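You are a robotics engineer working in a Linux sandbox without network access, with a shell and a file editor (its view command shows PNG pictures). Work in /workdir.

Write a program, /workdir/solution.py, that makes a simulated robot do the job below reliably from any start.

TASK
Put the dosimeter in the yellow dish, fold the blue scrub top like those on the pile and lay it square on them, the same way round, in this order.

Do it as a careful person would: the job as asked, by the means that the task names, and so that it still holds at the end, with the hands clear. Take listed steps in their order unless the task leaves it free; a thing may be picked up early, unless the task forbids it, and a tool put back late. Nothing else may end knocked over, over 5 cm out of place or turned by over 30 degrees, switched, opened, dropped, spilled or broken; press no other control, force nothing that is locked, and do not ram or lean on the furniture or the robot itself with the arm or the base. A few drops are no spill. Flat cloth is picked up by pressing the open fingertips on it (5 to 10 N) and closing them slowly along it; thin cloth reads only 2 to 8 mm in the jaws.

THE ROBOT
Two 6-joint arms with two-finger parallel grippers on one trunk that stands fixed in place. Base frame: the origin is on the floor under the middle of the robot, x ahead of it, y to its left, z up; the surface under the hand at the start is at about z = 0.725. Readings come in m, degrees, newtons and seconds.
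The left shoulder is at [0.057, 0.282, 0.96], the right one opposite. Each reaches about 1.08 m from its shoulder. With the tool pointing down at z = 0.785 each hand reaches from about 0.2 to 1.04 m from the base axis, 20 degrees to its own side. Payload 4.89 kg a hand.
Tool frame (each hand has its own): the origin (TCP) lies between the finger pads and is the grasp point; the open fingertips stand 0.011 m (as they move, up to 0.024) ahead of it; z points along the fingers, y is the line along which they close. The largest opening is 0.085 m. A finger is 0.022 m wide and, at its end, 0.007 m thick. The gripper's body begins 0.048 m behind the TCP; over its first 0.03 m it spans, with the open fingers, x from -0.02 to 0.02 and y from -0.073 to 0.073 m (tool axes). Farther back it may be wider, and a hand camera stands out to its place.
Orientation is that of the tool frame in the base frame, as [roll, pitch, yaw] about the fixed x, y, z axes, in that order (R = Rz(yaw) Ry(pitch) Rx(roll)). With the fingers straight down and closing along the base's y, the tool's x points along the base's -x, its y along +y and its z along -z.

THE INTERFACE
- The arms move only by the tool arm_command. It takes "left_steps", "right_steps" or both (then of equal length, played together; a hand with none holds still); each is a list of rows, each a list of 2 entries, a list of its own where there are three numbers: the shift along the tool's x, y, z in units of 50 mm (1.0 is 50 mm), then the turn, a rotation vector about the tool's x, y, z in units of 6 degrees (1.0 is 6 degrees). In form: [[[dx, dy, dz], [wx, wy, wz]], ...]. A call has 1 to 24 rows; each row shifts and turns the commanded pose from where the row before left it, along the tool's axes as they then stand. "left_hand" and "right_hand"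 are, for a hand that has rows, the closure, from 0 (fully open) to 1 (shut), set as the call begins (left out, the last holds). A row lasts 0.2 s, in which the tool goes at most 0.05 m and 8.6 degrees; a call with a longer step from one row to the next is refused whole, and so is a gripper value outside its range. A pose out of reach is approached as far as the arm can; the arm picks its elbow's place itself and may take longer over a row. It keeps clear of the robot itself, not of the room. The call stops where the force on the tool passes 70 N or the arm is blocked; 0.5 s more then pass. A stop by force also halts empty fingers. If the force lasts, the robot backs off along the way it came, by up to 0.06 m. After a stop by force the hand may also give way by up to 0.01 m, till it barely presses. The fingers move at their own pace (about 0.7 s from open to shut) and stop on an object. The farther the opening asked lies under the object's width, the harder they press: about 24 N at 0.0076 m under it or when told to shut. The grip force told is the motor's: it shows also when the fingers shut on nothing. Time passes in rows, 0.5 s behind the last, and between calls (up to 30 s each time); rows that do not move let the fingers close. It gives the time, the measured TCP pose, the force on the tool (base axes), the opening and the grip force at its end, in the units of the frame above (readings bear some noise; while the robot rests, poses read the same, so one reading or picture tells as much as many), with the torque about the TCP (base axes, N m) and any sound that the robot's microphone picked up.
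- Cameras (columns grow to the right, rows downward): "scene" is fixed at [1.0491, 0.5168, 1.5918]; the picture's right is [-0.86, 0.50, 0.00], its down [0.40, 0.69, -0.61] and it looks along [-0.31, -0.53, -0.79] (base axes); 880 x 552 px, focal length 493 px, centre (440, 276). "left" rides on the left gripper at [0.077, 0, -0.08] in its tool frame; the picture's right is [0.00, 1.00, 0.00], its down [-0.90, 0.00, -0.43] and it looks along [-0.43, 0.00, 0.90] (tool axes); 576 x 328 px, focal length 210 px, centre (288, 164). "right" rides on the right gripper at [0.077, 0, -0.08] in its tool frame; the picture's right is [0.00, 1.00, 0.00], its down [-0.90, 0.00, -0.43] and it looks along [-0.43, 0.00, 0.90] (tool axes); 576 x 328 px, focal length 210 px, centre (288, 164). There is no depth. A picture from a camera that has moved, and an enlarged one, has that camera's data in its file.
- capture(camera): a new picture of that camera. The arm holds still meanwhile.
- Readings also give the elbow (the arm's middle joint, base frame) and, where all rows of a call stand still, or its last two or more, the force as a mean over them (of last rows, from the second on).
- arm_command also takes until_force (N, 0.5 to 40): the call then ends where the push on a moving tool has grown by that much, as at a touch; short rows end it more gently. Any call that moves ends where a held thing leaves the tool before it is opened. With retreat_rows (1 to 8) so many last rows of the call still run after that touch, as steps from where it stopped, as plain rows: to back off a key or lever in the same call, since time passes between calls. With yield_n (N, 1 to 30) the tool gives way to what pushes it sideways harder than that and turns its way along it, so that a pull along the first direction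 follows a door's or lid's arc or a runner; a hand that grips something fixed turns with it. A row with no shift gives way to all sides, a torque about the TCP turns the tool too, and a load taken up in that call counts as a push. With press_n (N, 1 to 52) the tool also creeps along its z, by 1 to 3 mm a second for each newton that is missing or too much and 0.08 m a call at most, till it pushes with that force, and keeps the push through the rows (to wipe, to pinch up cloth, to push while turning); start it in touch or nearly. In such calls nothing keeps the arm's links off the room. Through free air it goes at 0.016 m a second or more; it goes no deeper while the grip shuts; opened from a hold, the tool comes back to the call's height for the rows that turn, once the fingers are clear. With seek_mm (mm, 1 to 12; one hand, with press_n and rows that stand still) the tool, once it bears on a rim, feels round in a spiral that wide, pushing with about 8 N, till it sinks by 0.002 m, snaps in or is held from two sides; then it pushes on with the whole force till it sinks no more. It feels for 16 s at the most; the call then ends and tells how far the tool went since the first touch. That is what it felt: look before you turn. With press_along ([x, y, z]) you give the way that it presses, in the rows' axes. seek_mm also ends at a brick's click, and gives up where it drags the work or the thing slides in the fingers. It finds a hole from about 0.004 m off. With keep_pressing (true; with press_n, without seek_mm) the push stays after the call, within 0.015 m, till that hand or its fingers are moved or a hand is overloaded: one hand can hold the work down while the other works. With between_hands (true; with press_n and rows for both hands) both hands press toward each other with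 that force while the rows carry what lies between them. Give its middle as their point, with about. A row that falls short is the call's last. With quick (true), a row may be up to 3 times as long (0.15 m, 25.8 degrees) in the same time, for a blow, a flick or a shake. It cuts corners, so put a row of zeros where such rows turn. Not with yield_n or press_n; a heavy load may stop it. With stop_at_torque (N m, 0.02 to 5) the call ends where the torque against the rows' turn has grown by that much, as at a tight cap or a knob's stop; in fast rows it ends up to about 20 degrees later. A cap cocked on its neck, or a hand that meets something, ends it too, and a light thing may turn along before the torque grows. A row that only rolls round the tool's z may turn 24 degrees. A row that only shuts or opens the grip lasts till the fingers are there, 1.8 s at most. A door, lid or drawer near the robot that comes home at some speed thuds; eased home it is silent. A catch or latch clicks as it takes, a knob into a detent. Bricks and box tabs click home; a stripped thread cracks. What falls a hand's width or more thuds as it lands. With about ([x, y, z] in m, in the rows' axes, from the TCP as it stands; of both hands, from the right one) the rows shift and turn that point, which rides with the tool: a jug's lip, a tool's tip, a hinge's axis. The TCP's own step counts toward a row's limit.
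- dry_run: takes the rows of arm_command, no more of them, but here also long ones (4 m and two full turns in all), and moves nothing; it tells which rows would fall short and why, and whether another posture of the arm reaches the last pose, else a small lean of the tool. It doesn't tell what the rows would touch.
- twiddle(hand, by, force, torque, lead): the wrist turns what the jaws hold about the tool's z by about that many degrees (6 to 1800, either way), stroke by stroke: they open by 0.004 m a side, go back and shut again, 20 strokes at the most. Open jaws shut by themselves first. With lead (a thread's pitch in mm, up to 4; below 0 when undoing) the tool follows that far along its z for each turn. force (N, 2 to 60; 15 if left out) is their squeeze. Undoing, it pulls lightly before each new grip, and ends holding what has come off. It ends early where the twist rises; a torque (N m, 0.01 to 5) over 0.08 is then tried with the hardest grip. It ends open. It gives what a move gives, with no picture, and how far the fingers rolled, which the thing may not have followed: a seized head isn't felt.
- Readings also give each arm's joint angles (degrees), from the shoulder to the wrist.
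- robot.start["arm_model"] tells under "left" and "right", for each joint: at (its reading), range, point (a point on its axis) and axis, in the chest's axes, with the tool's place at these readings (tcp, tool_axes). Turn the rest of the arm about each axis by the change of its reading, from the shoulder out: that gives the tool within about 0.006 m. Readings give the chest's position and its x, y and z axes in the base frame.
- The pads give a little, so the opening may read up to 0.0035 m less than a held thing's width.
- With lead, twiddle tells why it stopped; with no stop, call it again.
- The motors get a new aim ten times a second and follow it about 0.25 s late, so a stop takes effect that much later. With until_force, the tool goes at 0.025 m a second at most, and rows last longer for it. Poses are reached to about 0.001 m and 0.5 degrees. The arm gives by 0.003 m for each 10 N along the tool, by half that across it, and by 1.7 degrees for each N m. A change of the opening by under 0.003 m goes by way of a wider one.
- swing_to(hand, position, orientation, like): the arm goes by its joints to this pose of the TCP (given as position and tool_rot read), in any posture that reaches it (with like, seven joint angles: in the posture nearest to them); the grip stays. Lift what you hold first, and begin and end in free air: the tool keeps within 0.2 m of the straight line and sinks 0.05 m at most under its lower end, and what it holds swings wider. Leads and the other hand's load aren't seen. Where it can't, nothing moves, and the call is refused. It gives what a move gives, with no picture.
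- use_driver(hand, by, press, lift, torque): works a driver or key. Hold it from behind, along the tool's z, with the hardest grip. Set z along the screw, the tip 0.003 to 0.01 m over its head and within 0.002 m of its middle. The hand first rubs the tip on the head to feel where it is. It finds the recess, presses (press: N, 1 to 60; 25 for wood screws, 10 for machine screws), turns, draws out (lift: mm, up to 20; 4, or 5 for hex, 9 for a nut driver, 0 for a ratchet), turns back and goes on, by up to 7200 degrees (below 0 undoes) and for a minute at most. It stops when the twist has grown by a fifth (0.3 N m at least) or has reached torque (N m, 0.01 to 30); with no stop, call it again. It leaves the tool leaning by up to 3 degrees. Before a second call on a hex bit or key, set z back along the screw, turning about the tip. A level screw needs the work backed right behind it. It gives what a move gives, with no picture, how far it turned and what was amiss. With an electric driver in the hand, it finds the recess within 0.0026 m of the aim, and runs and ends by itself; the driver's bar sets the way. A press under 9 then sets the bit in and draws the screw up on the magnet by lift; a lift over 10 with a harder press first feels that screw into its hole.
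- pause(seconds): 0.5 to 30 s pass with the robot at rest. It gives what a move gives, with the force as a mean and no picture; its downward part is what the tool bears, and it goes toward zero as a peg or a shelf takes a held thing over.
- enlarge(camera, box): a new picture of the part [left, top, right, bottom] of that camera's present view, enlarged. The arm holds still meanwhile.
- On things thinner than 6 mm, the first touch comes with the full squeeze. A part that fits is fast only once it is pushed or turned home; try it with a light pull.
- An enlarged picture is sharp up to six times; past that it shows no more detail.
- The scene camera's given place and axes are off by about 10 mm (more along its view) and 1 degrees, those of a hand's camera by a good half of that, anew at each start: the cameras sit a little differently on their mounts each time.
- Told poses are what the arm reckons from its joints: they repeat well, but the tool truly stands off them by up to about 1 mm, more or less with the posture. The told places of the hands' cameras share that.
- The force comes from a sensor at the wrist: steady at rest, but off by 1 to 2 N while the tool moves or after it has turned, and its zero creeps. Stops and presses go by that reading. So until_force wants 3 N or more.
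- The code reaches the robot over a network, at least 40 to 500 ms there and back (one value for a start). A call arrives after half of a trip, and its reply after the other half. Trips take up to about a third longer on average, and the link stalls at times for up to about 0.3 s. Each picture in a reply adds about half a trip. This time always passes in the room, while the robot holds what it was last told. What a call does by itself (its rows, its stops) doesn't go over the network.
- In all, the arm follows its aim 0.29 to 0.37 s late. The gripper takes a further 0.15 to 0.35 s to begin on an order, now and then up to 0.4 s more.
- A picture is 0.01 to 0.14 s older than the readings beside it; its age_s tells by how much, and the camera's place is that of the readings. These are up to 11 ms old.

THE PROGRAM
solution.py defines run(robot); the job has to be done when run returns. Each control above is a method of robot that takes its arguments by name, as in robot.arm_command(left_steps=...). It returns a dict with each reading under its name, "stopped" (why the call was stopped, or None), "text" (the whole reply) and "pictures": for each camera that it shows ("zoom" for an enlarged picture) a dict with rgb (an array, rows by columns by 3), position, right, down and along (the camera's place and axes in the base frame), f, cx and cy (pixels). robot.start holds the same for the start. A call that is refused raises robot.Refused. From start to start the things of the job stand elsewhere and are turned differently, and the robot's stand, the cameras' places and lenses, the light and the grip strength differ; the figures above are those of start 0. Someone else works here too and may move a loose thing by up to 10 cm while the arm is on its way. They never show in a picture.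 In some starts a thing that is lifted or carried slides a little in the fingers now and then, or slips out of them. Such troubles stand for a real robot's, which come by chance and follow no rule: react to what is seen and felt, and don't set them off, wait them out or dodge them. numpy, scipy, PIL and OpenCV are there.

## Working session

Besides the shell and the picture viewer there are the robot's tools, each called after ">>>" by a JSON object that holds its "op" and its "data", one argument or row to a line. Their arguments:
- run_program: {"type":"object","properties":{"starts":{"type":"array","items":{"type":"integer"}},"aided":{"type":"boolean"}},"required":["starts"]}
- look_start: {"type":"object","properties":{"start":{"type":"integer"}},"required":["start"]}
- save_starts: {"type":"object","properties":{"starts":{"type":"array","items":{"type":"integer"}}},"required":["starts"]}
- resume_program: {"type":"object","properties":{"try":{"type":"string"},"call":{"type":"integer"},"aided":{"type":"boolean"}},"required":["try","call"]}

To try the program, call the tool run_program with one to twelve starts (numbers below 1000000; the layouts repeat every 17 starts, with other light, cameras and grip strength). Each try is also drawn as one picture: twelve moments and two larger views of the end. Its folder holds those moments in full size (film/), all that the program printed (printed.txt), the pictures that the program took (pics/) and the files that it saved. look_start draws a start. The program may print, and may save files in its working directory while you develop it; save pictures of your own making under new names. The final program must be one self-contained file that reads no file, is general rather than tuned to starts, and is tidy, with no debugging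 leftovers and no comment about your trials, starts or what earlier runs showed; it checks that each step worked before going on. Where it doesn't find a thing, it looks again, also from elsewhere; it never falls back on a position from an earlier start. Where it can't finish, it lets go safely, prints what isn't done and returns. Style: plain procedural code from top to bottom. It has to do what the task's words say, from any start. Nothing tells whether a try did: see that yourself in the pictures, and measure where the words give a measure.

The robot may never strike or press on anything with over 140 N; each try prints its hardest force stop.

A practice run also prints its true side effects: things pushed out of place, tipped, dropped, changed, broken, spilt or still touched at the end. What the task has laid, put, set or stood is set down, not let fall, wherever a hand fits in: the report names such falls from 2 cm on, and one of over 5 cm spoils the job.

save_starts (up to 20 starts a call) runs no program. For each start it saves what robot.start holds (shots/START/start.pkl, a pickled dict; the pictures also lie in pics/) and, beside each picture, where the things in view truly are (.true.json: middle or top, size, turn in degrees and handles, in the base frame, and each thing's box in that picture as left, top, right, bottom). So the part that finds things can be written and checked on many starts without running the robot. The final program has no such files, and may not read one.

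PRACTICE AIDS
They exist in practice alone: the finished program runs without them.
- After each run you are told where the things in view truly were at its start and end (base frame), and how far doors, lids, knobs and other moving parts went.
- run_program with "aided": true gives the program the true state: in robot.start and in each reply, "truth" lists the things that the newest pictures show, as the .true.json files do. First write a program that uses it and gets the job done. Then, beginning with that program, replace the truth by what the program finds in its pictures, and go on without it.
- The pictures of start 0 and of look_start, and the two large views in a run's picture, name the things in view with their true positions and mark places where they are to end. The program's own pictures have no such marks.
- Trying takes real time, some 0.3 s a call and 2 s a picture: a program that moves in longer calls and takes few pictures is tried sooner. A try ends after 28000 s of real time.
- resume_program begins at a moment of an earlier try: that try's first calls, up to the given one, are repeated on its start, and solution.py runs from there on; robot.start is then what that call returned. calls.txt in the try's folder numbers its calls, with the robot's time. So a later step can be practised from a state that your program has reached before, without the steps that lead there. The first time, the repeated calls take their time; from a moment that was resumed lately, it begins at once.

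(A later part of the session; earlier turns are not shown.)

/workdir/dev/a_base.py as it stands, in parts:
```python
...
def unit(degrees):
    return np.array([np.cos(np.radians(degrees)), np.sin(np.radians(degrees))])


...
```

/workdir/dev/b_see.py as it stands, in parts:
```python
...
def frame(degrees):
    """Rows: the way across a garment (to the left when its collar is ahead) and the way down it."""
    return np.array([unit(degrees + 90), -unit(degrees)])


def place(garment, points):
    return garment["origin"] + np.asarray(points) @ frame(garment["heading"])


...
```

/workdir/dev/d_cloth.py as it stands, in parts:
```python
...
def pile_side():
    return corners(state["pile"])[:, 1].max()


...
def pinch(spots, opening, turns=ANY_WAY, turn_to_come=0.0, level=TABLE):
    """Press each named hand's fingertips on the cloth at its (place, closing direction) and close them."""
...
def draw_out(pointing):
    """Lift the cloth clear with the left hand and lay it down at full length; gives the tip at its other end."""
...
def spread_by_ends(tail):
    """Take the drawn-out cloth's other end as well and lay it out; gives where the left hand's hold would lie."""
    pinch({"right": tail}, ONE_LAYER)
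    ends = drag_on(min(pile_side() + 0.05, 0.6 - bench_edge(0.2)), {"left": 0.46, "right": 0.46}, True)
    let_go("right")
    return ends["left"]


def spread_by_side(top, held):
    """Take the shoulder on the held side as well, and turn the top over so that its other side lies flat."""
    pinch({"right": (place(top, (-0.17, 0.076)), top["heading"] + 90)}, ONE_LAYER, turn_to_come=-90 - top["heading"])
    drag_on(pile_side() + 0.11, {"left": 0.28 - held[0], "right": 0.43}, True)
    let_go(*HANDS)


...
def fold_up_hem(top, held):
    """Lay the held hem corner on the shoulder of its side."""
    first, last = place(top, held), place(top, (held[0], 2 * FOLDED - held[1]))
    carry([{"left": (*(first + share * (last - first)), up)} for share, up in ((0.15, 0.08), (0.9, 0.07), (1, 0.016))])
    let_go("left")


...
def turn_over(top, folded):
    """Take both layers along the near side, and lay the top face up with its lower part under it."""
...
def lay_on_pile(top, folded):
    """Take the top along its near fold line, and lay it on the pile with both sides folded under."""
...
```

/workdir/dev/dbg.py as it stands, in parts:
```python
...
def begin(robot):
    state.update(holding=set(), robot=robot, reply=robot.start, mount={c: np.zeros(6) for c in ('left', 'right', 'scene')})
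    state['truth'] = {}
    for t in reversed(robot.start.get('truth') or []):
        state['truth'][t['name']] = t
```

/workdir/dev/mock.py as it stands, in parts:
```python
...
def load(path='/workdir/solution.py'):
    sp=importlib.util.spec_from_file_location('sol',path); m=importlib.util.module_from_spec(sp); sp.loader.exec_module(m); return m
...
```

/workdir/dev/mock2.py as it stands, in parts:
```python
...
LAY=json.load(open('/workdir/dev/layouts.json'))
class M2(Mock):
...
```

```bash
cd /workdir && cat dev/c_dosimeter.py; cat dev/mock.py dev/mock2.py dev/lib.py dev/tops.py dev/sheet.py; cat dev/layouts.json
```

```text
# ---------------------------------------------------------------- looking round, and the dosimeter

LABEL_Z = TABLE + DOSIMETER_HEIGHT
SEARCH_SPOTS = (("right", (0.82, -0.3), 0), ("left", (0.8, 0.15), 0), ("right", (0.8, -0.1), 70),
                ("left", (0.8, -0.1), -70), ("right", (0.85, -0.6), -40), ("left", (0.85, 0.5), 40))
MOUNT_VIEWS = ((0, 0.45, (0, -0.1)), (80, 0.4, (-0.7, -0.2)), (80, 0.24, (0, -0.3)),
               (0, 0.24, (0, -0.1)), (-80, 0.24, (0, -0.3)), (-80, 0.4, (0.7, -0.2)))


def view_from(hand, pose):
    """Take this hand to the pose and the other one, if it is free, out of the way, and look."""
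    ways = {hand: pose} if state["holding"] else {OTHER[hand]: rest_pose(OTHER[hand]), hand: pose}
    if move(ways, BRISK, {each: FULL_OPENING for each in ways}):
        for each in ways:
            move({each: ways[each]})
    return look(hand)


def search(finder, name):
    """Look over the bench from one place after another until the finder finds its thing."""
    for hand, spot, yaw in SEARCH_SPOTS:
        view = view_from(hand, viewing_pose(hand, np.append(spot, TABLE), 0.58, yaw, spot=(0, -0.14)))
        found = finder(view)
        if found is None:
            found = finder(look_closer(hand, view, np.append(spot, TABLE), 0.2))
        if found is not None:
            return found
    raise Trouble(f"the {name} is nowhere to be seen")


def locate(hand, finder, name, last_seen, distance):
    """Find a thing from right above, beginning where it was last seen."""
    for yaw in (0, 50, -50, 0):
        target = np.append((last_seen or search(finder, name))["centre"], LABEL_Z)
        view = view_from(hand, viewing_pose(hand, target, distance, bearing(hand, target) + yaw, spot=(0, -0.25)))
        last_seen = finder(view)
        if last_seen and length(last_seen["centre"] - target[:2]) < 0.05:
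            return last_seen
    raise Trouble(f"the {name} cannot be made out")


def calibrate(hand, dosimeter):
    """Learn how the hand's camera sits on its mount from how the dosimeter shows from several sides."""
    for turn in (0, 20, -20):
        dosimeter = locate(hand, find_dosimeter, "dosimeter", dosimeter, 0.28)
        target = np.append(dosimeter["centre"], LABEL_Z)
        sightings = []
        for yaw, distance, spot in MOUNT_VIEWS:
            view = view_from(hand, viewing_pose(hand, target, distance, bearing(hand, target) + yaw + turn, spot=spot))
            picture = raw_close_up(hand, view, target, 0.09)
            view = corrected(picture, state["mount"][hand])
            found = find_dosimeter(view)
            if found:
                sightings.append((picture, to_pixels(view, np.append(found["centre"], LABEL_Z))))

        def misses(guess):
            angles = [(to_pixels(corrected(picture, guess[:6]), np.append(guess[6:], LABEL_Z)) - pixel) / picture["f"]
                      for picture, pixel in sightings]
            return np.concatenate([np.ravel(angles) / 0.002, guess[:3] / 0.006, guess[3:6] / 0.01])

        if len(sightings) >= 5:
            fit = least_squares(misses, np.append(np.zeros(6), target[:2]))
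            if np.abs(fit.fun[:-6]).max() < 3:
                state["mount"][hand] = fit.x[:6]
                break
    return dosimeter


def lower_until_touch(hand, pose):
    """Come down on the pose and a little beyond it; gives how far over it the touch came."""
    move({hand: shifted(pose, dz=-0.004)}, 0.04, until_force=4)
    return pose_of(hand)[2] - pose[2]


def carry_dosimeter(hand, grip, across, target, floor):
    """Take the dosimeter at this grip, carry it just clear of the pile and set it down at the target."""
    clear = PILE_HEIGHT + 0.009
    move({hand: [above(hand, grip, 0.1), shifted(grip, dz=0.035)]}, opening={hand: across + 0.026})
    if move({hand: grip}, 0.05, until_force=6):
        move({hand: above(hand, grip, 0.1)})
        return
    set_fingers({hand: 0.0})
    if abs(reading(hand, "finger_gap") - across) < 0.008:
        turn = bearing(hand, target) - bearing(hand, grip)
        end = tip_pose(np.append(target, 0), grip[5] + turn, length(grip[3:5]) * unit(heading(grip[3:5]) + turn))
        end[2] = grip[2]
        if not move({hand: [shifted(grip, dz=clear)] * 3 + [shifted(end, dz=clear)] * 2}, 0.18):
            if lower_until_touch(hand, shifted(end, dz=floor)) > 0.013:
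                move({hand: [shifted(end, dz=clear)] * 3 + [shifted(grip, dz=clear)] * 2}, 0.18)
                lower_until_touch(hand, grip)
    set_fingers({hand: across + 0.012})
    move({hand: [above(hand, pose_of(hand), height) for height in (0.03, 0.1)]})


def grip_on_dosimeter(hand, dosimeter):
    """The pose to take the dosimeter in, and its width between the fingers."""
    choices = grip_choices(dosimeter["centre"], TABLE + 0.003, dosimeter["along"] + 90, (0, 90))
    grip = best_poses({hand: choices})[hand]
    return grip, DOSIMETER_SIZE[int(abs(wrap(grip[5] - dosimeter["along"], 180)) > 45)]


def put_dosimeter_in_dish(dosimeter):
    dish = None
    for _ in range(8):
        dish = locate("right", find_dish, "dish", dish, 0.3)
        if holds_dosimeter(look("right"), dish):
            return
        dosimeter = locate("right", find_dosimeter, "dosimeter", dosimeter, 0.25)
        try:
            carry_dosimeter("right", *grip_on_dosimeter("right", dosimeter), dish["centre"], DISH_FLOOR)
        except OutOfReach:
            move({"right": rest_pose("right")}, BRISK)
            x, y = dosimeter["centre"]
            nearer = np.array([max(x - 0.15, bench_edge(y) + 0.06), y])
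            carry_dosimeter("left", *grip_on_dosimeter("left", dosimeter), nearer, 0.0)
    raise Trouble("the dosimeter does not get into the dish")
"""Kinematic stand-in for the robot: checks rows and reach, returns the start pictures."""
import sys, pickle, json, numpy as np, importlib.util
from scipy.spatial.transform import Rotation
def load(path='/workdir/solution.py'):
    sp=importlib.util.spec_from_file_location('sol',path); m=importlib.util.module_from_spec(sp); sp.loader.exec_module(m); return m
class Refused(Exception): pass
class Mock:
    Refused=Refused
    def __init__(s,m,start):
        s.m=m; s.start=pickle.load(open(f'/workdir/shots/{start}/start.pkl','rb'))
        s.start['truth']=sum([json.load(open(f'/workdir/shots/{start}/pics/000_{c}.true.json'))['things'] for c in ('scene','left','right')],[])
        s.r=dict(s.start); s.n=0
    def arm_command(s,**k):
        r=dict(s.r); m=s.m; s.n+=1; lens=set()
        for h in ('left','right'):
            rows=k.get(h+'_steps')
            if not rows:
                assert h+'_hand' not in k; continue
            lens.add(len(rows)); assert len(rows)<=24
            p=np.array(r[h+'_position']); R=Rotation.from_euler('xyz',r[h+'_tool_rot'],degrees=True); bad=None
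            for i,(d,w) in enumerate(rows):
                q=3 if k.get('quick') else 1
                assert np.linalg.norm(d)<=1.0*q and np.linalg.norm(w)*6<=8.6*q,(d,w)
                p=p+R.apply(np.array(d)*.05); R=R*Rotation.from_rotvec(np.array(w)*6,degrees=True)
                r[h+'_position']=p.tolist(); r[h+'_tool_rot']=R.as_euler('xyz',degrees=True).tolist()
                old=m.state['reply']; m.state['reply']=r; P=m.pose_of(h); m.state['reply']=old
                po=m.arm_posture(h,P); j=list(r[h+'_joint angles']); j[-1]=po['roll']; j[0]=po['roll']-m.SIDE[h]*P[5]; r[h+'_joint angles']=j
                if not m.reachable(h,P,0.002): bad=(i,P.round(2).tolist(),{a:np.round(b,3).tolist() for a,b in po.items()})
            if bad: print('  UNREACH',s.n,h,bad)
            if h+'_hand' in k: r[h+'_finger_gap']=max(0.004,0.085*(1-k[h+'_hand']))
        assert len(lens)==1
        r['t']+=0.2*lens.pop()+1.0; r['stopped']=None; s.r=r; return r
    def capture(s,camera): return dict(s.r)
    def pause(s,seconds): s.r=dict(s.r,t=s.r['t']+seconds); return s.r
if __name__=='__main__':
    import warnings; warnings.simplefilter('ignore')
    for st in sys.argv[1:]:
        m=load(); rb=Mock(m,int(st)); print('start',st); m.run(rb); print(' t',rb.r['t'])
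"""mock with a crude renderer: flat polygons"""
import sys; sys.path.insert(0,'/workdir/dev')
from mock import *
import cv2,os
os.makedirs('/tmp/mk',exist_ok=True); os.chdir('/tmp/mk'); os.system('rm -f *')
LAY=json.load(open('/workdir/dev/layouts.json'))
class M2(Mock):
    def __init__(s,m,st):
        super().__init__(m,st); s.l=LAY[str(st)]; s.dos=np.array(s.l['dos'][:2]); s.held=None
    def arm_command(s,**k):
        r=super().arm_command(**k)
        for h in ('left','right'):
            p=np.array(r[h+'_position'])
            if k.get(h+'_hand')==1 and np.linalg.norm(p[:2]-s.dos)<.03: s.held=h; r[h+'_finger_gap']=.031
            elif h+'_hand' in k and s.held==h: s.held=None; s.dos=p[:2]
        return r
    def render(s,cam,box=None):
        if cam=='scene': return s.start['pictures']['scene']
        R=Rotation.from_euler('xyz',s.r[cam+'_tool_rot'],degrees=True).as_matrix(); a=np.radians(25.5)
        p=dict(position=np.array(s.r[cam+'_position'])+R@[.077,0,-.08],right=R@[0,1,0],down=R@[-np.cos(a),0,-np.sin(a)],along=R@[-np.sin(a),0,np.cos(a)],f=210.,cx=288.,cy=164.,rgb=np.full((328,576,3),150,'u1'))
        if box: z=576/(box[2]-box[0]); assert box[0]>=0 and box[2]<=576 and box[1]>=0 and box[3]<=328; p.update(f=210*z,cx=(288-box[0])*z,cy=(164-box[1])*z)
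        v=s.m.corrected(p,np.array([.005,-.004,.008,.01,0,.005]))
        def rect(c,w,l,yaw,z,col):
            q=s.m.place({'origin':np.array(c[:2]),'heading':yaw},np.array([(1,1),(1,-1),(-1,-1),(-1,1)])*[w/2,l/2]); q=np.column_stack([q,[z]*4])
            if ((q-v['position'])@v['axes'])[:,2].min()>.02: cv2.fillConvexPoly(p['rgb'],(s.m.to_pixels(v,q)*16).astype('i4'),col,cv2.LINE_AA,4)
        for yy in np.arange(-.8,.9,.1): rect((s.l['xe']-.1,yy),.11,.2,0,.725,(100,100,100))
        rect(s.l['c'],.286,.36,s.l['yaw'],.76,(40,90,110)); rect(s.l['dish'],.1,.12,20,.747,(200,170,30)); rect(s.l['top'],.2,.2,30,.73,(40,90,110))
        rect(s.dos,.034,.058,30,.742,(20,20,20)); rect(s.dos,.028,.049,30,.742,(200,170,30))
        return p
    def capture(s,camera): return dict(s.r,pictures={camera:s.render(camera)})
    def enlarge(s,camera,box): return dict(s.r,pictures={'zoom':s.render(camera,box)})
for st in sys.argv[1:]:
    m=load(); rb=M2(m,int(st)); print('start',st); m.run(rb); print(' t',rb.r['t'])
import sys,glob,os; sys.path.insert(0,'/workdir/dev')
from vis import *
for _f in sorted(glob.glob('/workdir/dev/[a-d]_*.py')): exec(compile(open(_f).read(),_f,'exec'))
def V(path,mount=np.zeros(6)): return corrected(load(path),mount)
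def top_image(v,z=TABLE,gain=1.4):
    im=np.clip(sample(v,v['rgb'],GRID,z)*gain,0,255).astype('u1'); return im
def draw(im,pts,col,closed=False): cv2.polylines(im,[to_cells(pts)],closed,col,1)
def draw_top(im,top,col=(255,0,0)):
    draw(im,place(top,np.vstack([HALF_TOP,HALF_TOP[::-1]*[-1,1]])),col)
def crop(im,y,half=0.55,text=''):
    c=int((y-GRID[0,0,1])/CELL); n=int(half/CELL); im=np.pad(im,((0,0),(n,n),(0,0)))[:400,c:c+2*n][::-1,::-1].copy()
    for i,t in enumerate(text.split('\n')): cv2.putText(im,t,(3,12+13*i),0,.42,(255,0,0),1)
    return im
def tile(ims,cols,out='/workdir/pics/s.png'):
    ims=list(ims)
    while len(ims)%cols: ims.append(ims[0]*0)
    save(out,np.vstack([np.hstack(ims[i:i+cols]) for i in range(0,len(ims),cols)]))
def PV(path):
    d=pickle.load(open(path,'rb')); p=d['picture']; p['rgb']=cv2.imdecode(p['rgb'],1); state.update(d['state'])
    return corrected(p,state['mount'][d['camera'].rstrip('Z')])
"""tops.py cols rundir...: all views from above with fits"""
exec(open('/workdir/dev/lib.py').read())
import re,time
ims=[]
for d in sys.argv[2:]:
    txt=open(d+'/log.txt').read()
    for m in re.finditer(r'>> look_at_cloth.*?pic(\d+) (left|right)',txt,re.S):
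        v=PV(d+'/v%03d_%s.pkl'%(int(m[1]),m[2])); im=top_image(v); o=find_loose_cloth(v); t=d.split('/')[-1]+' '+m[1]
        if o is not None:
            top=fit_top(o)
            draw_top(im,top); t+=' %.2f h%.0f'%(top['score'],top['heading'])
            for side in (1,-1): t+='\n%+d '%side+' '.join('%s %.1f'%(p[:3],shows(top,p,side)) for p in PARTS)
            z=glob.glob(d+'/v%03d_*Z.pkl'%(int(m[1])+1))
            if z: t+='\nneck %.3f'%neckline_contrast(PV(z[0]),snap(top,o,1.0*(OUT<0.15)*(DOWN<0.1),0.005),TABLE+.004)
        draw(im,corners(state['pile']),(0,255,0),True)
        tr=state['truth'].get('blue scrub top')
        if tr:
            for i,c in enumerate(tr['own_corners']+[tr['neck']]): cv2.circle(im,tuple(to_cells(c[:2])),3,[(255,0,0),(255,140,0),(255,255,0),(255,255,255),(255,0,255)][i],-1)
        g=re.search(r'call\d+ [^\n]*press_n|>> look_at_cloth',txt[m.end():])
        if g:
            for q in re.findall(r' [lr] \[([-\d.]+), ([-\d.]+)',g[0]): cv2.drawMarker(im,tuple(to_cells(np.array(q,float))),(0,0,0),0,9)
        ims.append(crop(im,pile_side()+.36,.48)[30:360].copy())
        for i,l in enumerate(t.split('\n')): cv2.putText(ims[-1],l,(3,12+13*i),0,.42,(200,0,0),1)
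tile(ims,int(sys.argv[1]))
import sys,glob,cv2,numpy as np,os
def sheet(paths,out,cols=3,w=576,h=340,flip=True):
    ims=[]
    for p in paths:
        im=cv2.imread(p)
        if flip and ('_left' in p or '_right' in p) : im=im[::-1,::-1]
        s=min(w/im.shape[1],h/im.shape[0]); im=cv2.resize(im,None,fx=s,fy=s,interpolation=cv2.INTER_AREA)
        o=np.zeros((h,w,3),'u1'); o[:im.shape[0],:im.shape[1]]=im[:h,:w]
        cv2.putText(o,p.split('runs/')[-1].replace('pics/','')[:-4],(4,14),0,.45,(0,0,255),1); ims.append(o)
    while len(ims)%cols: ims.append(ims[0]*0)
    cv2.imwrite(out,np.vstack([np.hstack(ims[i:i+cols]) for i in range(0,len(ims),cols)]))
if __name__=='__main__':
    cols,w,h=map(int,sys.argv[1].split(','))
    sheet(sys.argv[2:],'/workdir/pics/s.png',cols,w,h)
{"0": {"c": [0.847, -0.222], "yaw": 4.0, "dish": [0.823, -0.502, 0.729], "dos": [0.78, 0.084, 0.733], "top": [0.915, 0.372, 0.764], "xe": 0.61}, "1": {"c": [0.854, -0.203], "yaw": 2.0, "dish": [0.819, -0.467, 0.729], "dos": [0.769, 0.104, 0.733], "top": [0.869, 0.298, 0.764], "xe": 0.61}, "2": {"c": [0.815, -0.097], "yaw": 3.0, "dish": [0.765, -0.341, 0.729], "dos": [0.772, 0.157, 0.733], "top": [0.78, 0.382, 0.764], "xe": 0.56}, "3": {"c": [0.82, -0.289], "yaw": -2.0, "dish": [0.789, -0.549, 0.729], "dos": [0.783, -0.059, 0.733], "top": [0.799, 0.213, 0.764], "xe": 0.56}, "4": {"c": [0.786, -0.095], "yaw": -2.0, "dish": [0.657, -0.351, 0.729], "dos": [0.672, 0.161, 0.733], "top": [0.86, 0.448, 0.764], "xe": 0.56}, "5": {"c": [0.927, -0.194], "yaw": -2.0, "dish": [0.778, -0.438, 0.729], "dos": [0.744, 0.053, 0.733], "top": [0.879, 0.447, 0.764], "xe": 0.61}, "7": {"c": [0.822, -0.468], "yaw": -5.0, "dish": [0.761, -0.738, 0.729], "dos": [0.713, -0.181, 0.733], "top": [0.86, 0.034, 0.764], "xe": 0.56},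 "8": {"c": [0.793, -0.143], "yaw": 1.0, "dish": [0.697, -0.382, 0.729], "dos": [0.675, 0.074, 0.733], "top": [0.892, 0.46, 0.764], "xe": 0.56}, "9": {"c": [0.912, -0.308], "yaw": -5.0, "dish": [0.66, -0.578, 0.729], "dos": [0.644, -0.092, 0.733], "top": [0.893, 0.21, 0.764], "xe": 0.56}, "10": {"c": [0.854, -0.153], "yaw": 4.0, "dish": [0.808, -0.393, 0.729], "dos": [0.849, 0.108, 0.733], "top": [0.853, 0.39, 0.764], "xe": 0.61}, "12": {"c": [0.833, -0.094], "yaw": -5.0, "dish": [0.766, -0.356, 0.729], "dos": [0.747, 0.132, 0.733], "top": [0.792, 0.503, 0.764], "xe": 0.56}, "13": {"c": [0.828, -0.488], "yaw": -3.0, "dish": [0.672, -0.759, 0.729], "dos": [0.765, -0.252, 0.733], "top": [0.847, 0.021, 0.764], "xe": 0.56}, "14": {"c": [0.871, -0.14], "yaw": 6.0, "dish": [0.76, -0.39, 0.729], "dos": [0.804, 0.18, 0.733], "top": [0.948, 0.441, 0.764], "xe": 0.61}, "15": {"c": [0.785, -0.094], "yaw": 3.0, "dish": [0.709, -0.34, 0.729], "dos": [0.653, 0.169, 0.733], "top": [0.884, 0.52, 0.764], "xe": 0.56}, "6": {"c": [0.87, -0.21], "yaw": 3, "xe": 0.61}, "11": {"c": [0.9, -0.17], "yaw": 1, "xe": 0.66}, "16": {"c": [0.86, -0.075], "yaw": 2, "xe": 0.56}}
```

View /workdir/start0/pics/000_scene.png

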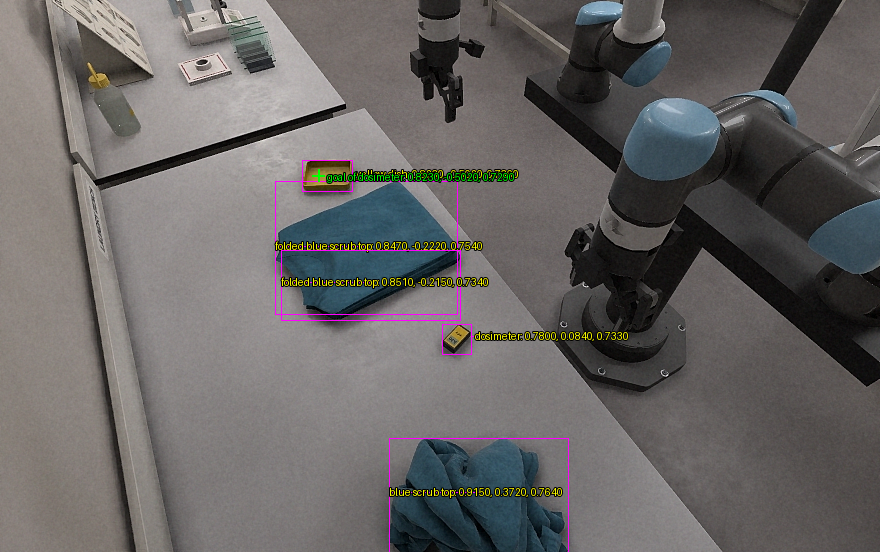

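```bash
cd /workdir && cat > dev/mock3.py <<'EOF'
"""reach test of the cloth actions over the layouts"""
import sys; args=sys.argv[1:]; sys.argv=sys.argv[:1]
exec(open('/workdir/dev/mock2.py').read())
import traceback,warnings; warnings.simplefilter('ignore')
for st in args or range(17):
    l=LAY[str(st)]; l.setdefault('dos',[0.7,l['c'][1]+.25]); l.setdefault('dish',[0.7,l['c'][1]-.25]); l.setdefault('top',[0.85,l['c'][1]+.58])
    m=load(); rb=M2(m,int(st)); m.begin(rb); rb.dos=np.array([5,5.])
    S=m.state; S['edge']=np.array([0,l['xe']]); S['pile']={'origin':np.array(l['c'])+0.18*m.unit(l['yaw']),'heading':l['yaw'],'width':.28,'length':.36}
    ps=m.pile_side(); xe=l['xe']; print('== layout',st,'xe',xe,'ps %.2f'%ps)
    def T(name,f,hold=None):
        try: return f()
        except Exception as e:
            print('  FAIL',name,repr(e) if isinstance(e,m.Trouble) else traceback.format_exc(), [x.lineno for x in traceback.extract_tb(sys.exc_info()[2])][2:4]); S['holding']=set(hold or [])
    T('look',m.look_at_cloth)
    T('pinch',lambda:m.pinch({'left':(np.array(l['top'][:2])+[.1,.1],45)},.03),['left'])
    T('draw',lambda:m.draw_out(45),['left'])
    T('ends',lambda:m.spread_by_ends((np.array([xe+.11,ps+.08]),-110)),['left'])
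    T('look',m.look_at_cloth,['left'])
    D={'heading':-142.}; D['origin']=np.array([xe+.46,ps+.05])-np.array([.34,.186])@m.frame(-142)
    T('side',lambda:m.spread_by_side(D,np.array([-.2,.645])))
    Sx={'heading':-90.,'origin':np.array([xe+.26,ps+.04])}
    T('look',m.look_at_cloth)
    T('pinch',lambda:m.pinch({'left':(m.place(Sx,(-.2,.645)),0)},.03),['left'])
    T('foldS',lambda:m.fold_up_hem(Sx,np.array([-.2,.645])))
    T('look',m.look_at_cloth)
    T('turnS',lambda:m.turn_over(Sx,.365))
    T('look',m.look_at_cloth)
    T('turnD',lambda:m.turn_over(D,.365))
    T('look',m.look_at_cloth)
    T('lay',lambda:m.lay_on_pile({'heading':-90.,'origin':np.array([xe+.2,ps+.04])},.365))
    T('views',m.side_views)
    print('  t',rb.r['t'], 'D origin',D['origin'].round(2))
EOF
time python3 dev/mock3.py 2>&1 | cut -c1-260
```

```text
== layout 0 xe 0.61 ps -0.07
  UNREACH 15 left (3, [1.02, 0.8, 0.86, 35.37, 13.89, -20.65], {'spare': 0.024, 'bend': -5.397, 'roll': -49.04, 'joints': [[1.019, 0.798, 0.857], [0.881, 0.743, 1.048], [0.812, 0.703, 0.986], [0.745, 0.819, 0.986], [0.414, 0.626, 1.072]], 'camera': [0.913, 0.8
  UNREACH 15 right (5, [1.0, -0.01, 0.82, 31.2, 13.51, -0.9], {'spare': 0.023, 'bend': -4.754, 'roll': 17.227, 'joints': [[0.998, -0.011, 0.816], [0.873, -0.065, 1.017], [0.793, -0.086, 0.961], [0.827, -0.216, 0.961], [0.46, -0.314, 1.057]], 'camera': [0.891, 
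  UNREACH 25 left (5, [1.03, 0.73, 0.81, 32.35, 10.45, 39.22], {'spare': 0.024, 'bend': -4.873, 'roll': 14.05, 'joints': [[1.032, 0.735, 0.813], [0.903, 0.693, 1.014], [0.828, 0.656, 0.958], [0.768, 0.775, 0.958], [0.43, 0.605, 1.058]], 'camera': [0.941, 0.676
  UNREACH 25 right (2, [0.99, 0.03, 0.88, 35.96, 17.52, 68.61], {'spare': 0.023, 'bend': -5.595, 'roll': -49.337, 'joints': [[0.991, 0.034, 0.884], [0.851, -0.034, 1.069], [0.777, -0.057, 1.005], [0.817, -0.185, 1.005], [0.449, -0.299, 1.08]], 'camera': [0.928
  t 172.20000000000002 D origin [0.71 0.13]
== layout 1 xe 0.61 ps -0.06
  UNREACH 14 left (22, [1.01, 0.81, 0.84, 33.34, 13.57, -0.64], {'spare': 0.025, 'bend': -5.147, 'roll': -29.911, 'joints': [[1.01, 0.807, 0.842], [0.878, 0.754, 1.038], [0.808, 0.712, 0.98], [0.74, 0.827, 0.98], [0.412, 0.631, 1.07]], 'camera': [0.902, 0.796,
  UNREACH 14 right (22, [1.0, -0.0, 0.84, 32.96, 14.47, -0.64], {'spare': 0.021, 'bend': -4.981, 'roll': 17.457, 'joints': [[1.001, -0.004, 0.842], [0.871, -0.061, 1.038], [0.792, -0.082, 0.98], [0.828, -0.211, 0.98], [0.458, -0.312, 1.063]], 'camera': [0.893,
  UNREACH 25 left (5, [1.03, 0.74, 0.81, 32.27, 10.71, 38.52], {'spare': 0.024, 'bend': -4.871, 'roll': 12.907, 'joints': [[1.03, 0.743, 0.813], [0.901, 0.7, 1.014], [0.827, 0.662, 0.959], [0.766, 0.781, 0.959], [0.428, 0.608, 1.057]], 'camera': [0.939, 0.684,
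  UNREACH 25 right (3, [0.98, 0.05, 0.87, 33.9, 17.18, 67.93], {'spare': 0.023, 'bend': -5.325, 'roll': -47.907, 'joints': [[0.98, 0.047, 0.869], [0.847, -0.02, 1.06], [0.772, -0.045, 0.999], [0.813, -0.172, 0.999], [0.448, -0.292, 1.076]], 'camera': [0.918, -
  t 170.0 D origin [0.71 0.15]
== layout 2 xe 0.56 ps 0.05
  UNREACH 25 left (2, [1.0, 0.82, 0.84, 30.91, 13.18, 47.42], {'spare': 0.023, 'bend': -4.802, 'roll': 17.056, 'joints': [[0.999, 0.821, 0.844], [0.876, 0.768, 1.045], [0.805, 0.724, 0.99], [0.734, 0.838, 0.99], [0.409, 0.636, 1.072]], 'camera': [0.917, 0.751,
  UNREACH 25 right (2, [0.92, 0.15, 0.87, 30.94, 20.65, 71.65], {'spare': 0.019, 'bend': -5.177, 'roll': -44.787, 'joints': [[0.918, 0.155, 0.867], [0.797, 0.074, 1.06], [0.724, 0.04, 0.999], [0.781, -0.082, 0.999], [0.432, -0.246, 1.069]], 'camera': [0.864, 0
  FAIL turnD OutOfReach('the right hand cannot reach [0.62 0.46 0.72]') [927, 860]
  t 149.99999999999997 D origin [0.66 0.26]
== layout 3 xe 0.56 ps -0.14
  t 165.19999999999993 D origin [0.66 0.06]
== layout 4 xe 0.56 ps 0.05
  UNREACH 25 left (2, [1.0, 0.82, 0.84, 30.91, 13.17, 47.43], {'spare': 0.023, 'bend': -4.803, 'roll': 17.084, 'joints': [[0.999, 0.821, 0.844], [0.876, 0.768, 1.045], [0.805, 0.724, 0.99], [0.734, 0.838, 0.99], [0.409, 0.636, 1.072]], 'camera': [0.917, 0.751,
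  UNREACH 25 right (2, [0.92, 0.15, 0.87, 30.96, 20.62, 71.61], {'spare': 0.02, 'bend': -5.18, 'roll': -44.805, 'joints': [[0.919, 0.154, 0.867], [0.797, 0.073, 1.06], [0.724, 0.039, 0.999], [0.781, -0.083, 0.999], [0.432, -0.246, 1.07]], 'camera': [0.864, 0.0
  FAIL turnD OutOfReach('the right hand cannot reach [0.62 0.46 0.72]') [927, 860]
  t 149.59999999999997 D origin [0.66 0.25]
== layout 5 xe 0.61 ps -0.05
  UNREACH 14 left (22, [1.01, 0.81, 0.84, 33.34, 13.57, -0.81], {'spare': 0.025, 'bend': -5.147, 'roll': -30.073, 'joints': [[1.01, 0.807, 0.842], [0.878, 0.754, 1.038], [0.808, 0.712, 0.98], [0.74, 0.827, 0.98], [0.412, 0.631, 1.07]], 'camera': [0.902, 0.796,
  UNREACH 14 right (22, [1.0, 0.0, 0.84, 32.89, 14.6, -0.81], {'spare': 0.021, 'bend': -4.952, 'roll': 17.889, 'joints': [[0.999, 0.001, 0.842], [0.869, -0.057, 1.038], [0.791, -0.079, 0.98], [0.826, -0.208, 0.98], [0.457, -0.31, 1.063]], 'camera': [0.891, -0.
  UNREACH 25 left (5, [1.03, 0.74, 0.81, 32.25, 10.76, 38.42], {'spare': 0.023, 'bend': -4.871, 'roll': 12.715, 'joints': [[1.029, 0.744, 0.813], [0.901, 0.701, 1.014], [0.827, 0.663, 0.959], [0.766, 0.782, 0.959], [0.428, 0.609, 1.056]], 'camera': [0.938, 0.6
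  UNREACH 25 right (3, [0.98, 0.06, 0.87, 33.75, 17.45, 68.26], {'spare': 0.02, 'bend': -5.303, 'roll': -47.744, 'joints': [[0.978, 0.056, 0.869], [0.846, -0.012, 1.06], [0.771, -0.038, 0.999], [0.814, -0.165, 0.999], [0.449, -0.288, 1.07]], 'camera': [0.917, 
  t 170.6 D origin [0.71 0.16]
== layout 6 xe 0.61 ps -0.06
  UNREACH 14 left (22, [1.01, 0.81, 0.84, 33.35, 13.55, -0.59], {'spare': 0.025, 'bend': -5.147, 'roll': -29.813, 'joints': [[1.01, 0.807, 0.842], [0.878, 0.753, 1.038], [0.808, 0.712, 0.98], [0.74, 0.827, 0.98], [0.412, 0.631, 1.07]], 'camera': [0.902, 0.795,
  UNREACH 14 right (22, [1.0, -0.01, 0.84, 32.99, 14.4, -0.59], {'spare': 0.022, 'bend': -4.992, 'roll': 17.26, 'joints': [[1.002, -0.006, 0.842], [0.872, -0.063, 1.038], [0.793, -0.084, 0.98], [0.828, -0.213, 0.98], [0.458, -0.313, 1.063]], 'camera': [0.894, 
  UNREACH 25 left (5, [1.03, 0.74, 0.81, 32.28, 10.67, 38.6], {'spare': 0.024, 'bend': -4.872, 'roll': 13.046, 'joints': [[1.03, 0.741, 0.813], [0.902, 0.699, 1.014], [0.827, 0.661, 0.959], [0.767, 0.78, 0.959], [0.429, 0.608, 1.057]], 'camera': [0.939, 0.683,
  UNREACH 25 right (3, [0.98, 0.04, 0.87, 33.96, 17.05, 67.84], {'spare': 0.024, 'bend': -5.335, 'roll': -48.041, 'joints': [[0.98, 0.043, 0.869], [0.847, -0.024, 1.06], [0.772, -0.048, 0.998], [0.813, -0.176, 0.998], [0.448, -0.294, 1.079]], 'camera': [0.918,
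  t 170.0 D origin [0.71 0.14]
== layout 7 xe 0.56 ps -0.31
  t 164.99999999999997 D origin [ 0.66 -0.11]
== layout 8 xe 0.56 ps 0.00
  t 170.79999999999995 D origin [0.66 0.2 ]
== layout 9 xe 0.56 ps -0.15
  t 165.39999999999995 D origin [0.66 0.05]
== layout 10 xe 0.61 ps -0.00
  UNREACH 14 left (22, [1.01, 0.8, 0.87, 31.51, 12.76, -1.21], {'spare': 0.022, 'bend': -4.862, 'roll': -30.502, 'joints': [[1.007, 0.804, 0.869], [0.881, 0.753, 1.069], [0.81, 0.71, 1.014], [0.741, 0.826, 1.014], [0.41, 0.628, 1.082]], 'camera': [0.9, 0.793, 
  UNREACH 14 right (22, [0.99, 0.01, 0.87, 30.94, 14.07, -1.21], {'spare': 0.02, 'bend': -4.705, 'roll': 18.654, 'joints': [[0.99, 0.007, 0.869], [0.867, -0.049, 1.069], [0.787, -0.072, 1.014], [0.824, -0.201, 1.014], [0.453, -0.307, 1.078]], 'camera': [0.884,
  UNREACH 25 left (4, [1.03, 0.75, 0.86, 32.2, 10.92, 37.75], {'spare': 0.022, 'bend': -4.853, 'roll': 11.793, 'joints': [[1.028, 0.749, 0.863], [0.9, 0.705, 1.064], [0.826, 0.667, 1.008], [0.765, 0.786, 1.008], [0.422, 0.608, 1.078]], 'camera': [0.937, 0.691,
  t 173.6 D origin [0.71 0.2 ]
== layout 11 xe 0.66 ps -0.03
  UNREACH 14 left (23, [1.03, 0.75, 0.88, 32.64, 11.19, -1.46], {'spare': 0.017, 'bend': -4.916, 'roll': -27.568, 'joints': [[1.031, 0.754, 0.88], [0.902, 0.709, 1.08], [0.828, 0.671, 1.024], [0.766, 0.79, 1.024], [0.422, 0.609, 1.077]], 'camera': [0.923, 0.74
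  UNREACH 14 right (23, [1.01, -0.03, 0.88, 33.41, 13.36, -1.46], {'spare': 0.021, 'bend': -4.814, 'roll': 16.601, 'joints': [[1.011, -0.031, 0.88], [0.879, -0.084, 1.076], [0.801, -0.103, 1.017], [0.832, -0.233, 1.017], [0.456, -0.324, 1.081]], 'camera': [0.9
  UNREACH 24 left (23, [1.06, 0.69, 0.88, 34.78, 9.29, 25.58], {'spare': 0.018, 'bend': -5.113, 'roll': 3.548, 'joints': [[1.055, 0.687, 0.884], [0.918, 0.65, 1.08], [0.843, 0.617, 1.021], [0.79, 0.74, 1.021], [0.434, 0.584, 1.077]], 'camera': [0.954, 0.645, 0
  t 173.39999999999998 D origin [0.76 0.18]
== layout 12 xe 0.56 ps 0.06
  UNREACH 25 left (2, [1.0, 0.82, 0.84, 30.88, 13.24, 47.27], {'spare': 0.022, 'bend': -4.8, 'roll': 16.799, 'joints': [[0.999, 0.823, 0.844], [0.876, 0.77, 1.045], [0.805, 0.726, 0.99], [0.734, 0.84, 0.99], [0.408, 0.637, 1.071]], 'camera': [0.917, 0.754, 0.8
  FAIL turnD OutOfReach('the right hand cannot reach [0.62 0.47 0.72]') [927, 860]
  t 150.39999999999998 D origin [0.66 0.26]
== layout 13 xe 0.56 ps -0.34
  UNREACH 56 left (2, [0.63, -0.44, 0.87, 20.49, -30.63, -23.58], {'spare': 0.025, 'bend': -5.123, 'roll': 25.777, 'joints': [[0.629, -0.435, 0.867], [0.548, -0.315, 1.061], [0.494, -0.255, 1.001], [0.593, -0.165, 1.001], [0.334, 0.119, 1.081]], 'camera': [0.5
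  t 165.4 D origin [ 0.66 -0.14]
== layout 14 xe 0.61 ps 0.02
  UNREACH 14 left (22, [1.01, 0.8, 0.87, 31.51, 12.77, 18.55], {'spare': 0.022, 'bend': -4.863, 'roll': -10.747, 'joints': [[1.007, 0.804, 0.869], [0.881, 0.753, 1.07], [0.81, 0.711, 1.014], [0.741, 0.826, 1.014], [0.41, 0.628, 1.083]], 'camera': [0.904, 0.768
  UNREACH 14 right (22, [0.99, 0.01, 0.87, 30.85, 14.25, -1.45], {'spare': 0.02, 'bend': -4.678, 'roll': 19.272, 'joints': [[0.987, 0.013, 0.869], [0.865, -0.043, 1.069], [0.785, -0.067, 1.014], [0.823, -0.195, 1.014], [0.452, -0.305, 1.078]], 'camera': [0.881
  UNREACH 24 left (22, [1.04, 0.75, 0.89, 35.95, 12.31, 47.63], {'spare': 0.02, 'bend': -5.365, 'roll': 21.829, 'joints': [[1.037, 0.755, 0.887], [0.896, 0.707, 1.078], [0.826, 0.67, 1.017], [0.764, 0.789, 1.017], [0.421, 0.609, 1.08]], 'camera': [0.952, 0.687
  UNREACH 24 right (23, [0.94, 0.12, 0.9, 34.21, 20.73, 69.84], {'spare': 0.026, 'bend': -5.602, 'roll': -45.334, 'joints': [[0.942, 0.116, 0.896], [0.809, 0.035, 1.081], [0.738, 0.006, 1.017], [0.789, -0.118, 1.017], [0.434, -0.265, 1.091]], 'camera': [0.884,
  FAIL turnD OutOfReach('the right hand cannot reach [0.67 0.43 0.72]') [927, 860]
  t 150.8 D origin [0.71 0.22]
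== layout 15 xe 0.56 ps 0.06
  UNREACH 25 left (2, [1.0, 0.82, 0.84, 30.9, 13.2, 47.37], {'spare': 0.023, 'bend': -4.802, 'roll': 16.97, 'joints': [[0.999, 0.822, 0.844], [0.876, 0.769, 1.045], [0.805, 0.725, 0.99], [0.734, 0.839, 0.99], [0.408, 0.636, 1.071]], 'camera': [0.917, 0.752, 0.
  FAIL turnD OutOfReach('the right hand cannot reach [0.62 0.47 0.72]') [927, 860]
  t 151.0 D origin [0.66 0.26]
== layout 16 xe 0.56 ps 0.07
  UNREACH 25 left (2, [1.0, 0.83, 0.84, 30.85, 13.32, 47.1], {'spare': 0.022, 'bend': -4.798, 'roll': 16.491, 'joints': [[0.998, 0.825, 0.844], [0.876, 0.772, 1.045], [0.805, 0.728, 0.99], [0.734, 0.842, 0.99], [0.408, 0.638, 1.069]], 'camera': [0.916, 0.756, 
  FAIL turnD OutOfReach('the right hand cannot reach [0.62 0.48 0.72]') [927, 860]
  t 151.59999999999997 D origin [0.66 0.27]
real	2m44.873s
user	2m2.494s
sys	0m2.297s
```

>>> {"op": "run_program", "data": {
  "starts": [0,1,3,8,12,5],
  "aided": true
}}

```text
start 0: the program ran to its end; ended at 230 s after 121 calls; force stops 0; side effects: scrub top is still touched; picture: runs/010_start0/film.png
truly, at the start (base frame, m): dosimeter middle [0.78, 0.084, 0.733], turned -70.0 degrees; dosimeter dish top [0.823, -0.502, 0.729], turned -117.0 degrees; blue scrub top middle [0.915, 0.372, 0.764], its own corners (two of the hem, then the upper outer ends) [[0.805, 0.446, 0.727], [0.875, 0.402, 0.727], [0.886, 0.309, 0.726], [0.868, 0.509, 0.726]], the middle of its top edge [1.03, 0.333, 0.727], 14% lying open; folded blue scrub top middle [0.847, -0.222, 0.754], turned -86.0 degrees; folded blue scrub top middle [0.851, -0.215, 0.734], turned -88.0 degrees; yellow dish middle [0.823, -0.502, 0.736], turned -117.0 degrees
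truly, at the end (base frame, m): dosimeter middle [0.822, -0.5, 0.737], turned -111.0 degrees; dosimeter dish top [0.823, -0.502, 0.729], turned -117.0 degrees; blue scrub top middle [1.001, 0.405, 0.736], its own corners (two of the hem, then the upper outer ends) [[1.0, -0.001, 0.727], [0.792, 0.193, 0.727], [0.895, 0.69, 0.726], [0.865, 0.392, 0.734]], the middle of its top edge [1.042, 0.677, 0.73], 41% lying open
tion.py", line 994, in job
    top, held = spread_out(tip)
                ~~~~~~~~~~^^^^^
  File "solution.py", line 973, in spread_out
    raise Trouble('not spread')
<run_path>.Trouble: not spread

start 1: the program ran to its end; ended at 266 s after 127 calls; force stops 0; side effects: scrub top is still touched; picture: runs/010_start1/film.png
truly, at the start (base frame, m): dosimeter middle [0.769, 0.104, 0.733], turned 138.0 degrees; dosimeter dish top [0.819, -0.467, 0.729], turned -87.0 degrees; blue scrub top middle [0.869, 0.298, 0.764], its own corners (two of the hem, then the upper outer ends) [[0.744, 0.341, 0.727], [0.823, 0.317, 0.727], [0.856, 0.23, 0.726], [0.788, 0.419, 0.726]], the middle of its top edge [0.99, 0.289, 0.727], 14% lying open; folded blue scrub top middle [0.854, -0.203, 0.754], turned -88.0 degrees; folded blue scrub top middle [0.86, -0.198, 0.734], turned -91.0 degrees
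truly, at the end (base frame, m): dosimeter middle [0.821, -0.468, 0.737], turned 99.0 degrees; dosimeter dish top [0.819, -0.467, 0.729], turned -87.0 degrees; blue scrub top middle [0.852, 0.163, 0.741], its own corners (two of the hem, then the upper outer ends) [[0.962, 0.059, 0.765], [1.002, 0.197, 0.739], [0.672, 0.133, 0.748], [0.872, 0.085, 0.742]], the middle of its top edge [0.838, -0.026, 0.727], 31% lying open; folded blue scrub top middle [0.86, -0.198, 0.734], turned -91.0 degrees; folded blue scrub top middle [0.854, -0.203, 0.754], turned -88.0 degrees
  check_hold()
    ~~~~~~~~~~^^
  File "solution.py", line 698, in check_hold
    raise Trouble(f"the {hand} hand has no hold on the cloth")
<run_path>.Trouble: the left hand has no hold on the cloth

start 3: the program ran to its end; ended at 109 s after 79 calls; force stops 0; side effects: scrub top is still touched; picture: runs/010_start3/film.png
truly, at the start (base frame, m): dosimeter middle [0.783, -0.059, 0.733], turned 4.0 degrees; dosimeter dish top [0.789, -0.549, 0.729], turned -114.0 degrees; blue scrub top middle [0.799, 0.213, 0.764], its own corners (two of the hem, then the upper outer ends) [[0.705, 0.307, 0.727], [0.765, 0.251, 0.727], [0.757, 0.158, 0.726], [0.78, 0.357, 0.726]], the middle of its top edge [0.903, 0.152, 0.727], 14% lying open; folded blue scrub top middle [0.82, -0.289, 0.754], turned -92.0 degrees; folded blue scrub top middle [0.825, -0.288, 0.734], turned -94.0 degrees
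truly, at the end (base frame, m): dosimeter middle [0.789, -0.548, 0.737], turned -32.0 degrees; dosimeter dish top [0.789, -0.549, 0.729], turned -114.0 degrees; blue scrub top middle [0.786, 0.292, 0.743], its own corners (two of the hem, then the upper outer ends) [[0.889, 0.36, 0.738], [0.937, 0.54, 0.727], [0.741, 0.196, 0.726], [0.807, 0.115, 0.726]], the middle of its top edge [0.686, 0.027, 0.726], 30% lying open; folded blue scrub top middle [0.825, -0.288, 0.734], turned -94.0 degrees; folded blue scrub top middle [0.82, -0.289, 0.754], turned -92.0 degrees
 check_hold()
    ~~~~~~~~~~^^
  File "solution.py", line 698, in check_hold
    raise Trouble(f"the {hand} hand has no hold on the cloth")
<run_path>.Trouble: the right hand has no hold on the cloth

start 8: the program ran to its end; ended at 183 s after 110 calls; force stops 0; side effects: scrub top is still touched; picture: runs/010_start8/film.png
truly, at the start (base frame, m): dosimeter middle [0.675, 0.074, 0.733], turned 89.0 degrees; dosimeter dish top [0.697, -0.382, 0.729], turned -93.0 degrees; blue scrub top middle [0.892, 0.46, 0.764], its own corners (two of the hem, then the upper outer ends) [[0.768, 0.506, 0.727], [0.846, 0.48, 0.727], [0.877, 0.392, 0.726], [0.814, 0.583, 0.726]], the middle of its top edge [1.013, 0.448, 0.727], 14% lying open; folded blue scrub top middle [0.793, -0.143, 0.754], turned -89.0 degrees; folded blue scrub top middle [0.798, -0.138, 0.734], turned -91.0 degrees
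truly, at the end (base frame, m): dosimeter middle [0.696, -0.382, 0.737], turned 54.0 degrees; dosimeter dish top [0.697, -0.382, 0.729], turned -93.0 degrees; blue scrub top middle [0.825, 0.246, 0.742], its own corners (two of the hem, then the upper outer ends) [[0.794, 0.207, 0.742], [0.867, 0.226, 0.745], [0.529, 0.199, 0.683], [0.839, 0.169, 0.735]], the middle of its top edge [0.796, 0.048, 0.727], 30% lying open; folded blue scrub top middle [0.798, -0.138, 0.734], turned -91.0 degrees; folded blue scrub top middle [0.793, -0.143, 0.754], turned -89.0 degrees
  check_hold()
    ~~~~~~~~~~^^
  File "solution.py", line 698, in check_hold
    raise Trouble(f"the {hand} hand has no hold on the cloth")
<run_path>.Trouble: the left hand has no hold on the cloth

start 12: the program ran to its end; ended at 137 s after 98 calls; force stops 0; side effects: none; picture: runs/010_start12/film.png
truly, at the start (base frame, m): dosimeter middle [0.747, 0.132, 0.733], turned -19.0 degrees; dosimeter dish top [0.766, -0.356, 0.729], turned -57.0 degrees; blue scrub top middle [0.792, 0.503, 0.764], its own corners (two of the hem, then the upper outer ends) [[0.663, 0.535, 0.727], [0.744, 0.517, 0.727], [0.785, 0.434, 0.726], [0.701, 0.616, 0.726]], the middle of its top edge [0.913, 0.504, 0.727], 14% lying open; folded blue scrub top middle [0.833, -0.094, 0.754], turned -95.0 degrees; folded blue scrub top middle [0.838, -0.097, 0.734], turned -98.0 degrees
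truly, at the end (base frame, m): dosimeter middle [0.767, -0.356, 0.737], turned -52.0 degrees; dosimeter dish top [0.766, -0.356, 0.729], turned -57.0 degrees; blue scrub top middle [0.912, 0.37, 0.736], its own corners (two of the hem, then the upper outer ends) [[0.745, 0.426, 0.746], [0.769, 0.475, 0.731], [0.936, 0.075, 0.726], [0.696, 0.487, 0.726]], the middle of its top edge [0.872, 0.169, 0.727], 35% lying open
.items()})
  File "solution.py", line 128, in best_poses
    raise OutOfReach(f"the {hand} hand cannot reach {np.round(point, 2)}")
<run_path>.OutOfReach: the right hand cannot reach [0.78 0.37 0.72]

start 5: the program ran to its end; ended at 189 s after 114 calls; force stops 0; side effects: scrub top is still touched; picture: runs/010_start5/film.png
truly, at the start (base frame, m): dosimeter middle [0.744, 0.053, 0.733], turned 151.0 degrees; dosimeter dish top [0.778, -0.438, 0.729], turned -76.0 degrees; blue scrub top middle [0.879, 0.447, 0.764], its own corners (two of the hem, then the upper outer ends) [[0.747, 0.452, 0.727], [0.829, 0.452, 0.727], [0.887, 0.378, 0.726], [0.767, 0.54, 0.726]], the middle of its top edge [0.998, 0.474, 0.727], 14% lying open; yellow dish middle [0.778, -0.438, 0.736], turned -76.0 degrees; folded blue scrub top middle [0.927, -0.194, 0.754], turned -92.0 degrees; folded blue scrub top middle [0.932, -0.193, 0.734], turned -95.0 degrees
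truly, at the end (base frame, m): dosimeter middle [0.779, -0.437, 0.737], turned 115.0 degrees; dosimeter dish top [0.778, -0.438, 0.729], turned -76.0 degrees; blue scrub top middle [0.84, 0.228, 0.741], its own corners (two of the hem, then the upper outer ends) [[0.734, 0.108, 0.738], [0.758, 0.216, 0.773], [0.93, 0.094, 0.732], [0.606, 0.174, 0.733]], the middle of its top edge [0.949, 0.035, 0.727], 33% lying open; folded blue scrub top middle [0.932, -0.193, 0.734], turned -95.0 degrees; folded blue scrub top middle [0.927, -0.194, 0.754], turned -92.0 degrees
 check_hold()
    ~~~~~~~~~~^^
  File "solution.py", line 698, in check_hold
    raise Trouble(f"the {hand} hand has no hold on the cloth")
<run_path>.Trouble: the right hand has no hold on the cloth
```

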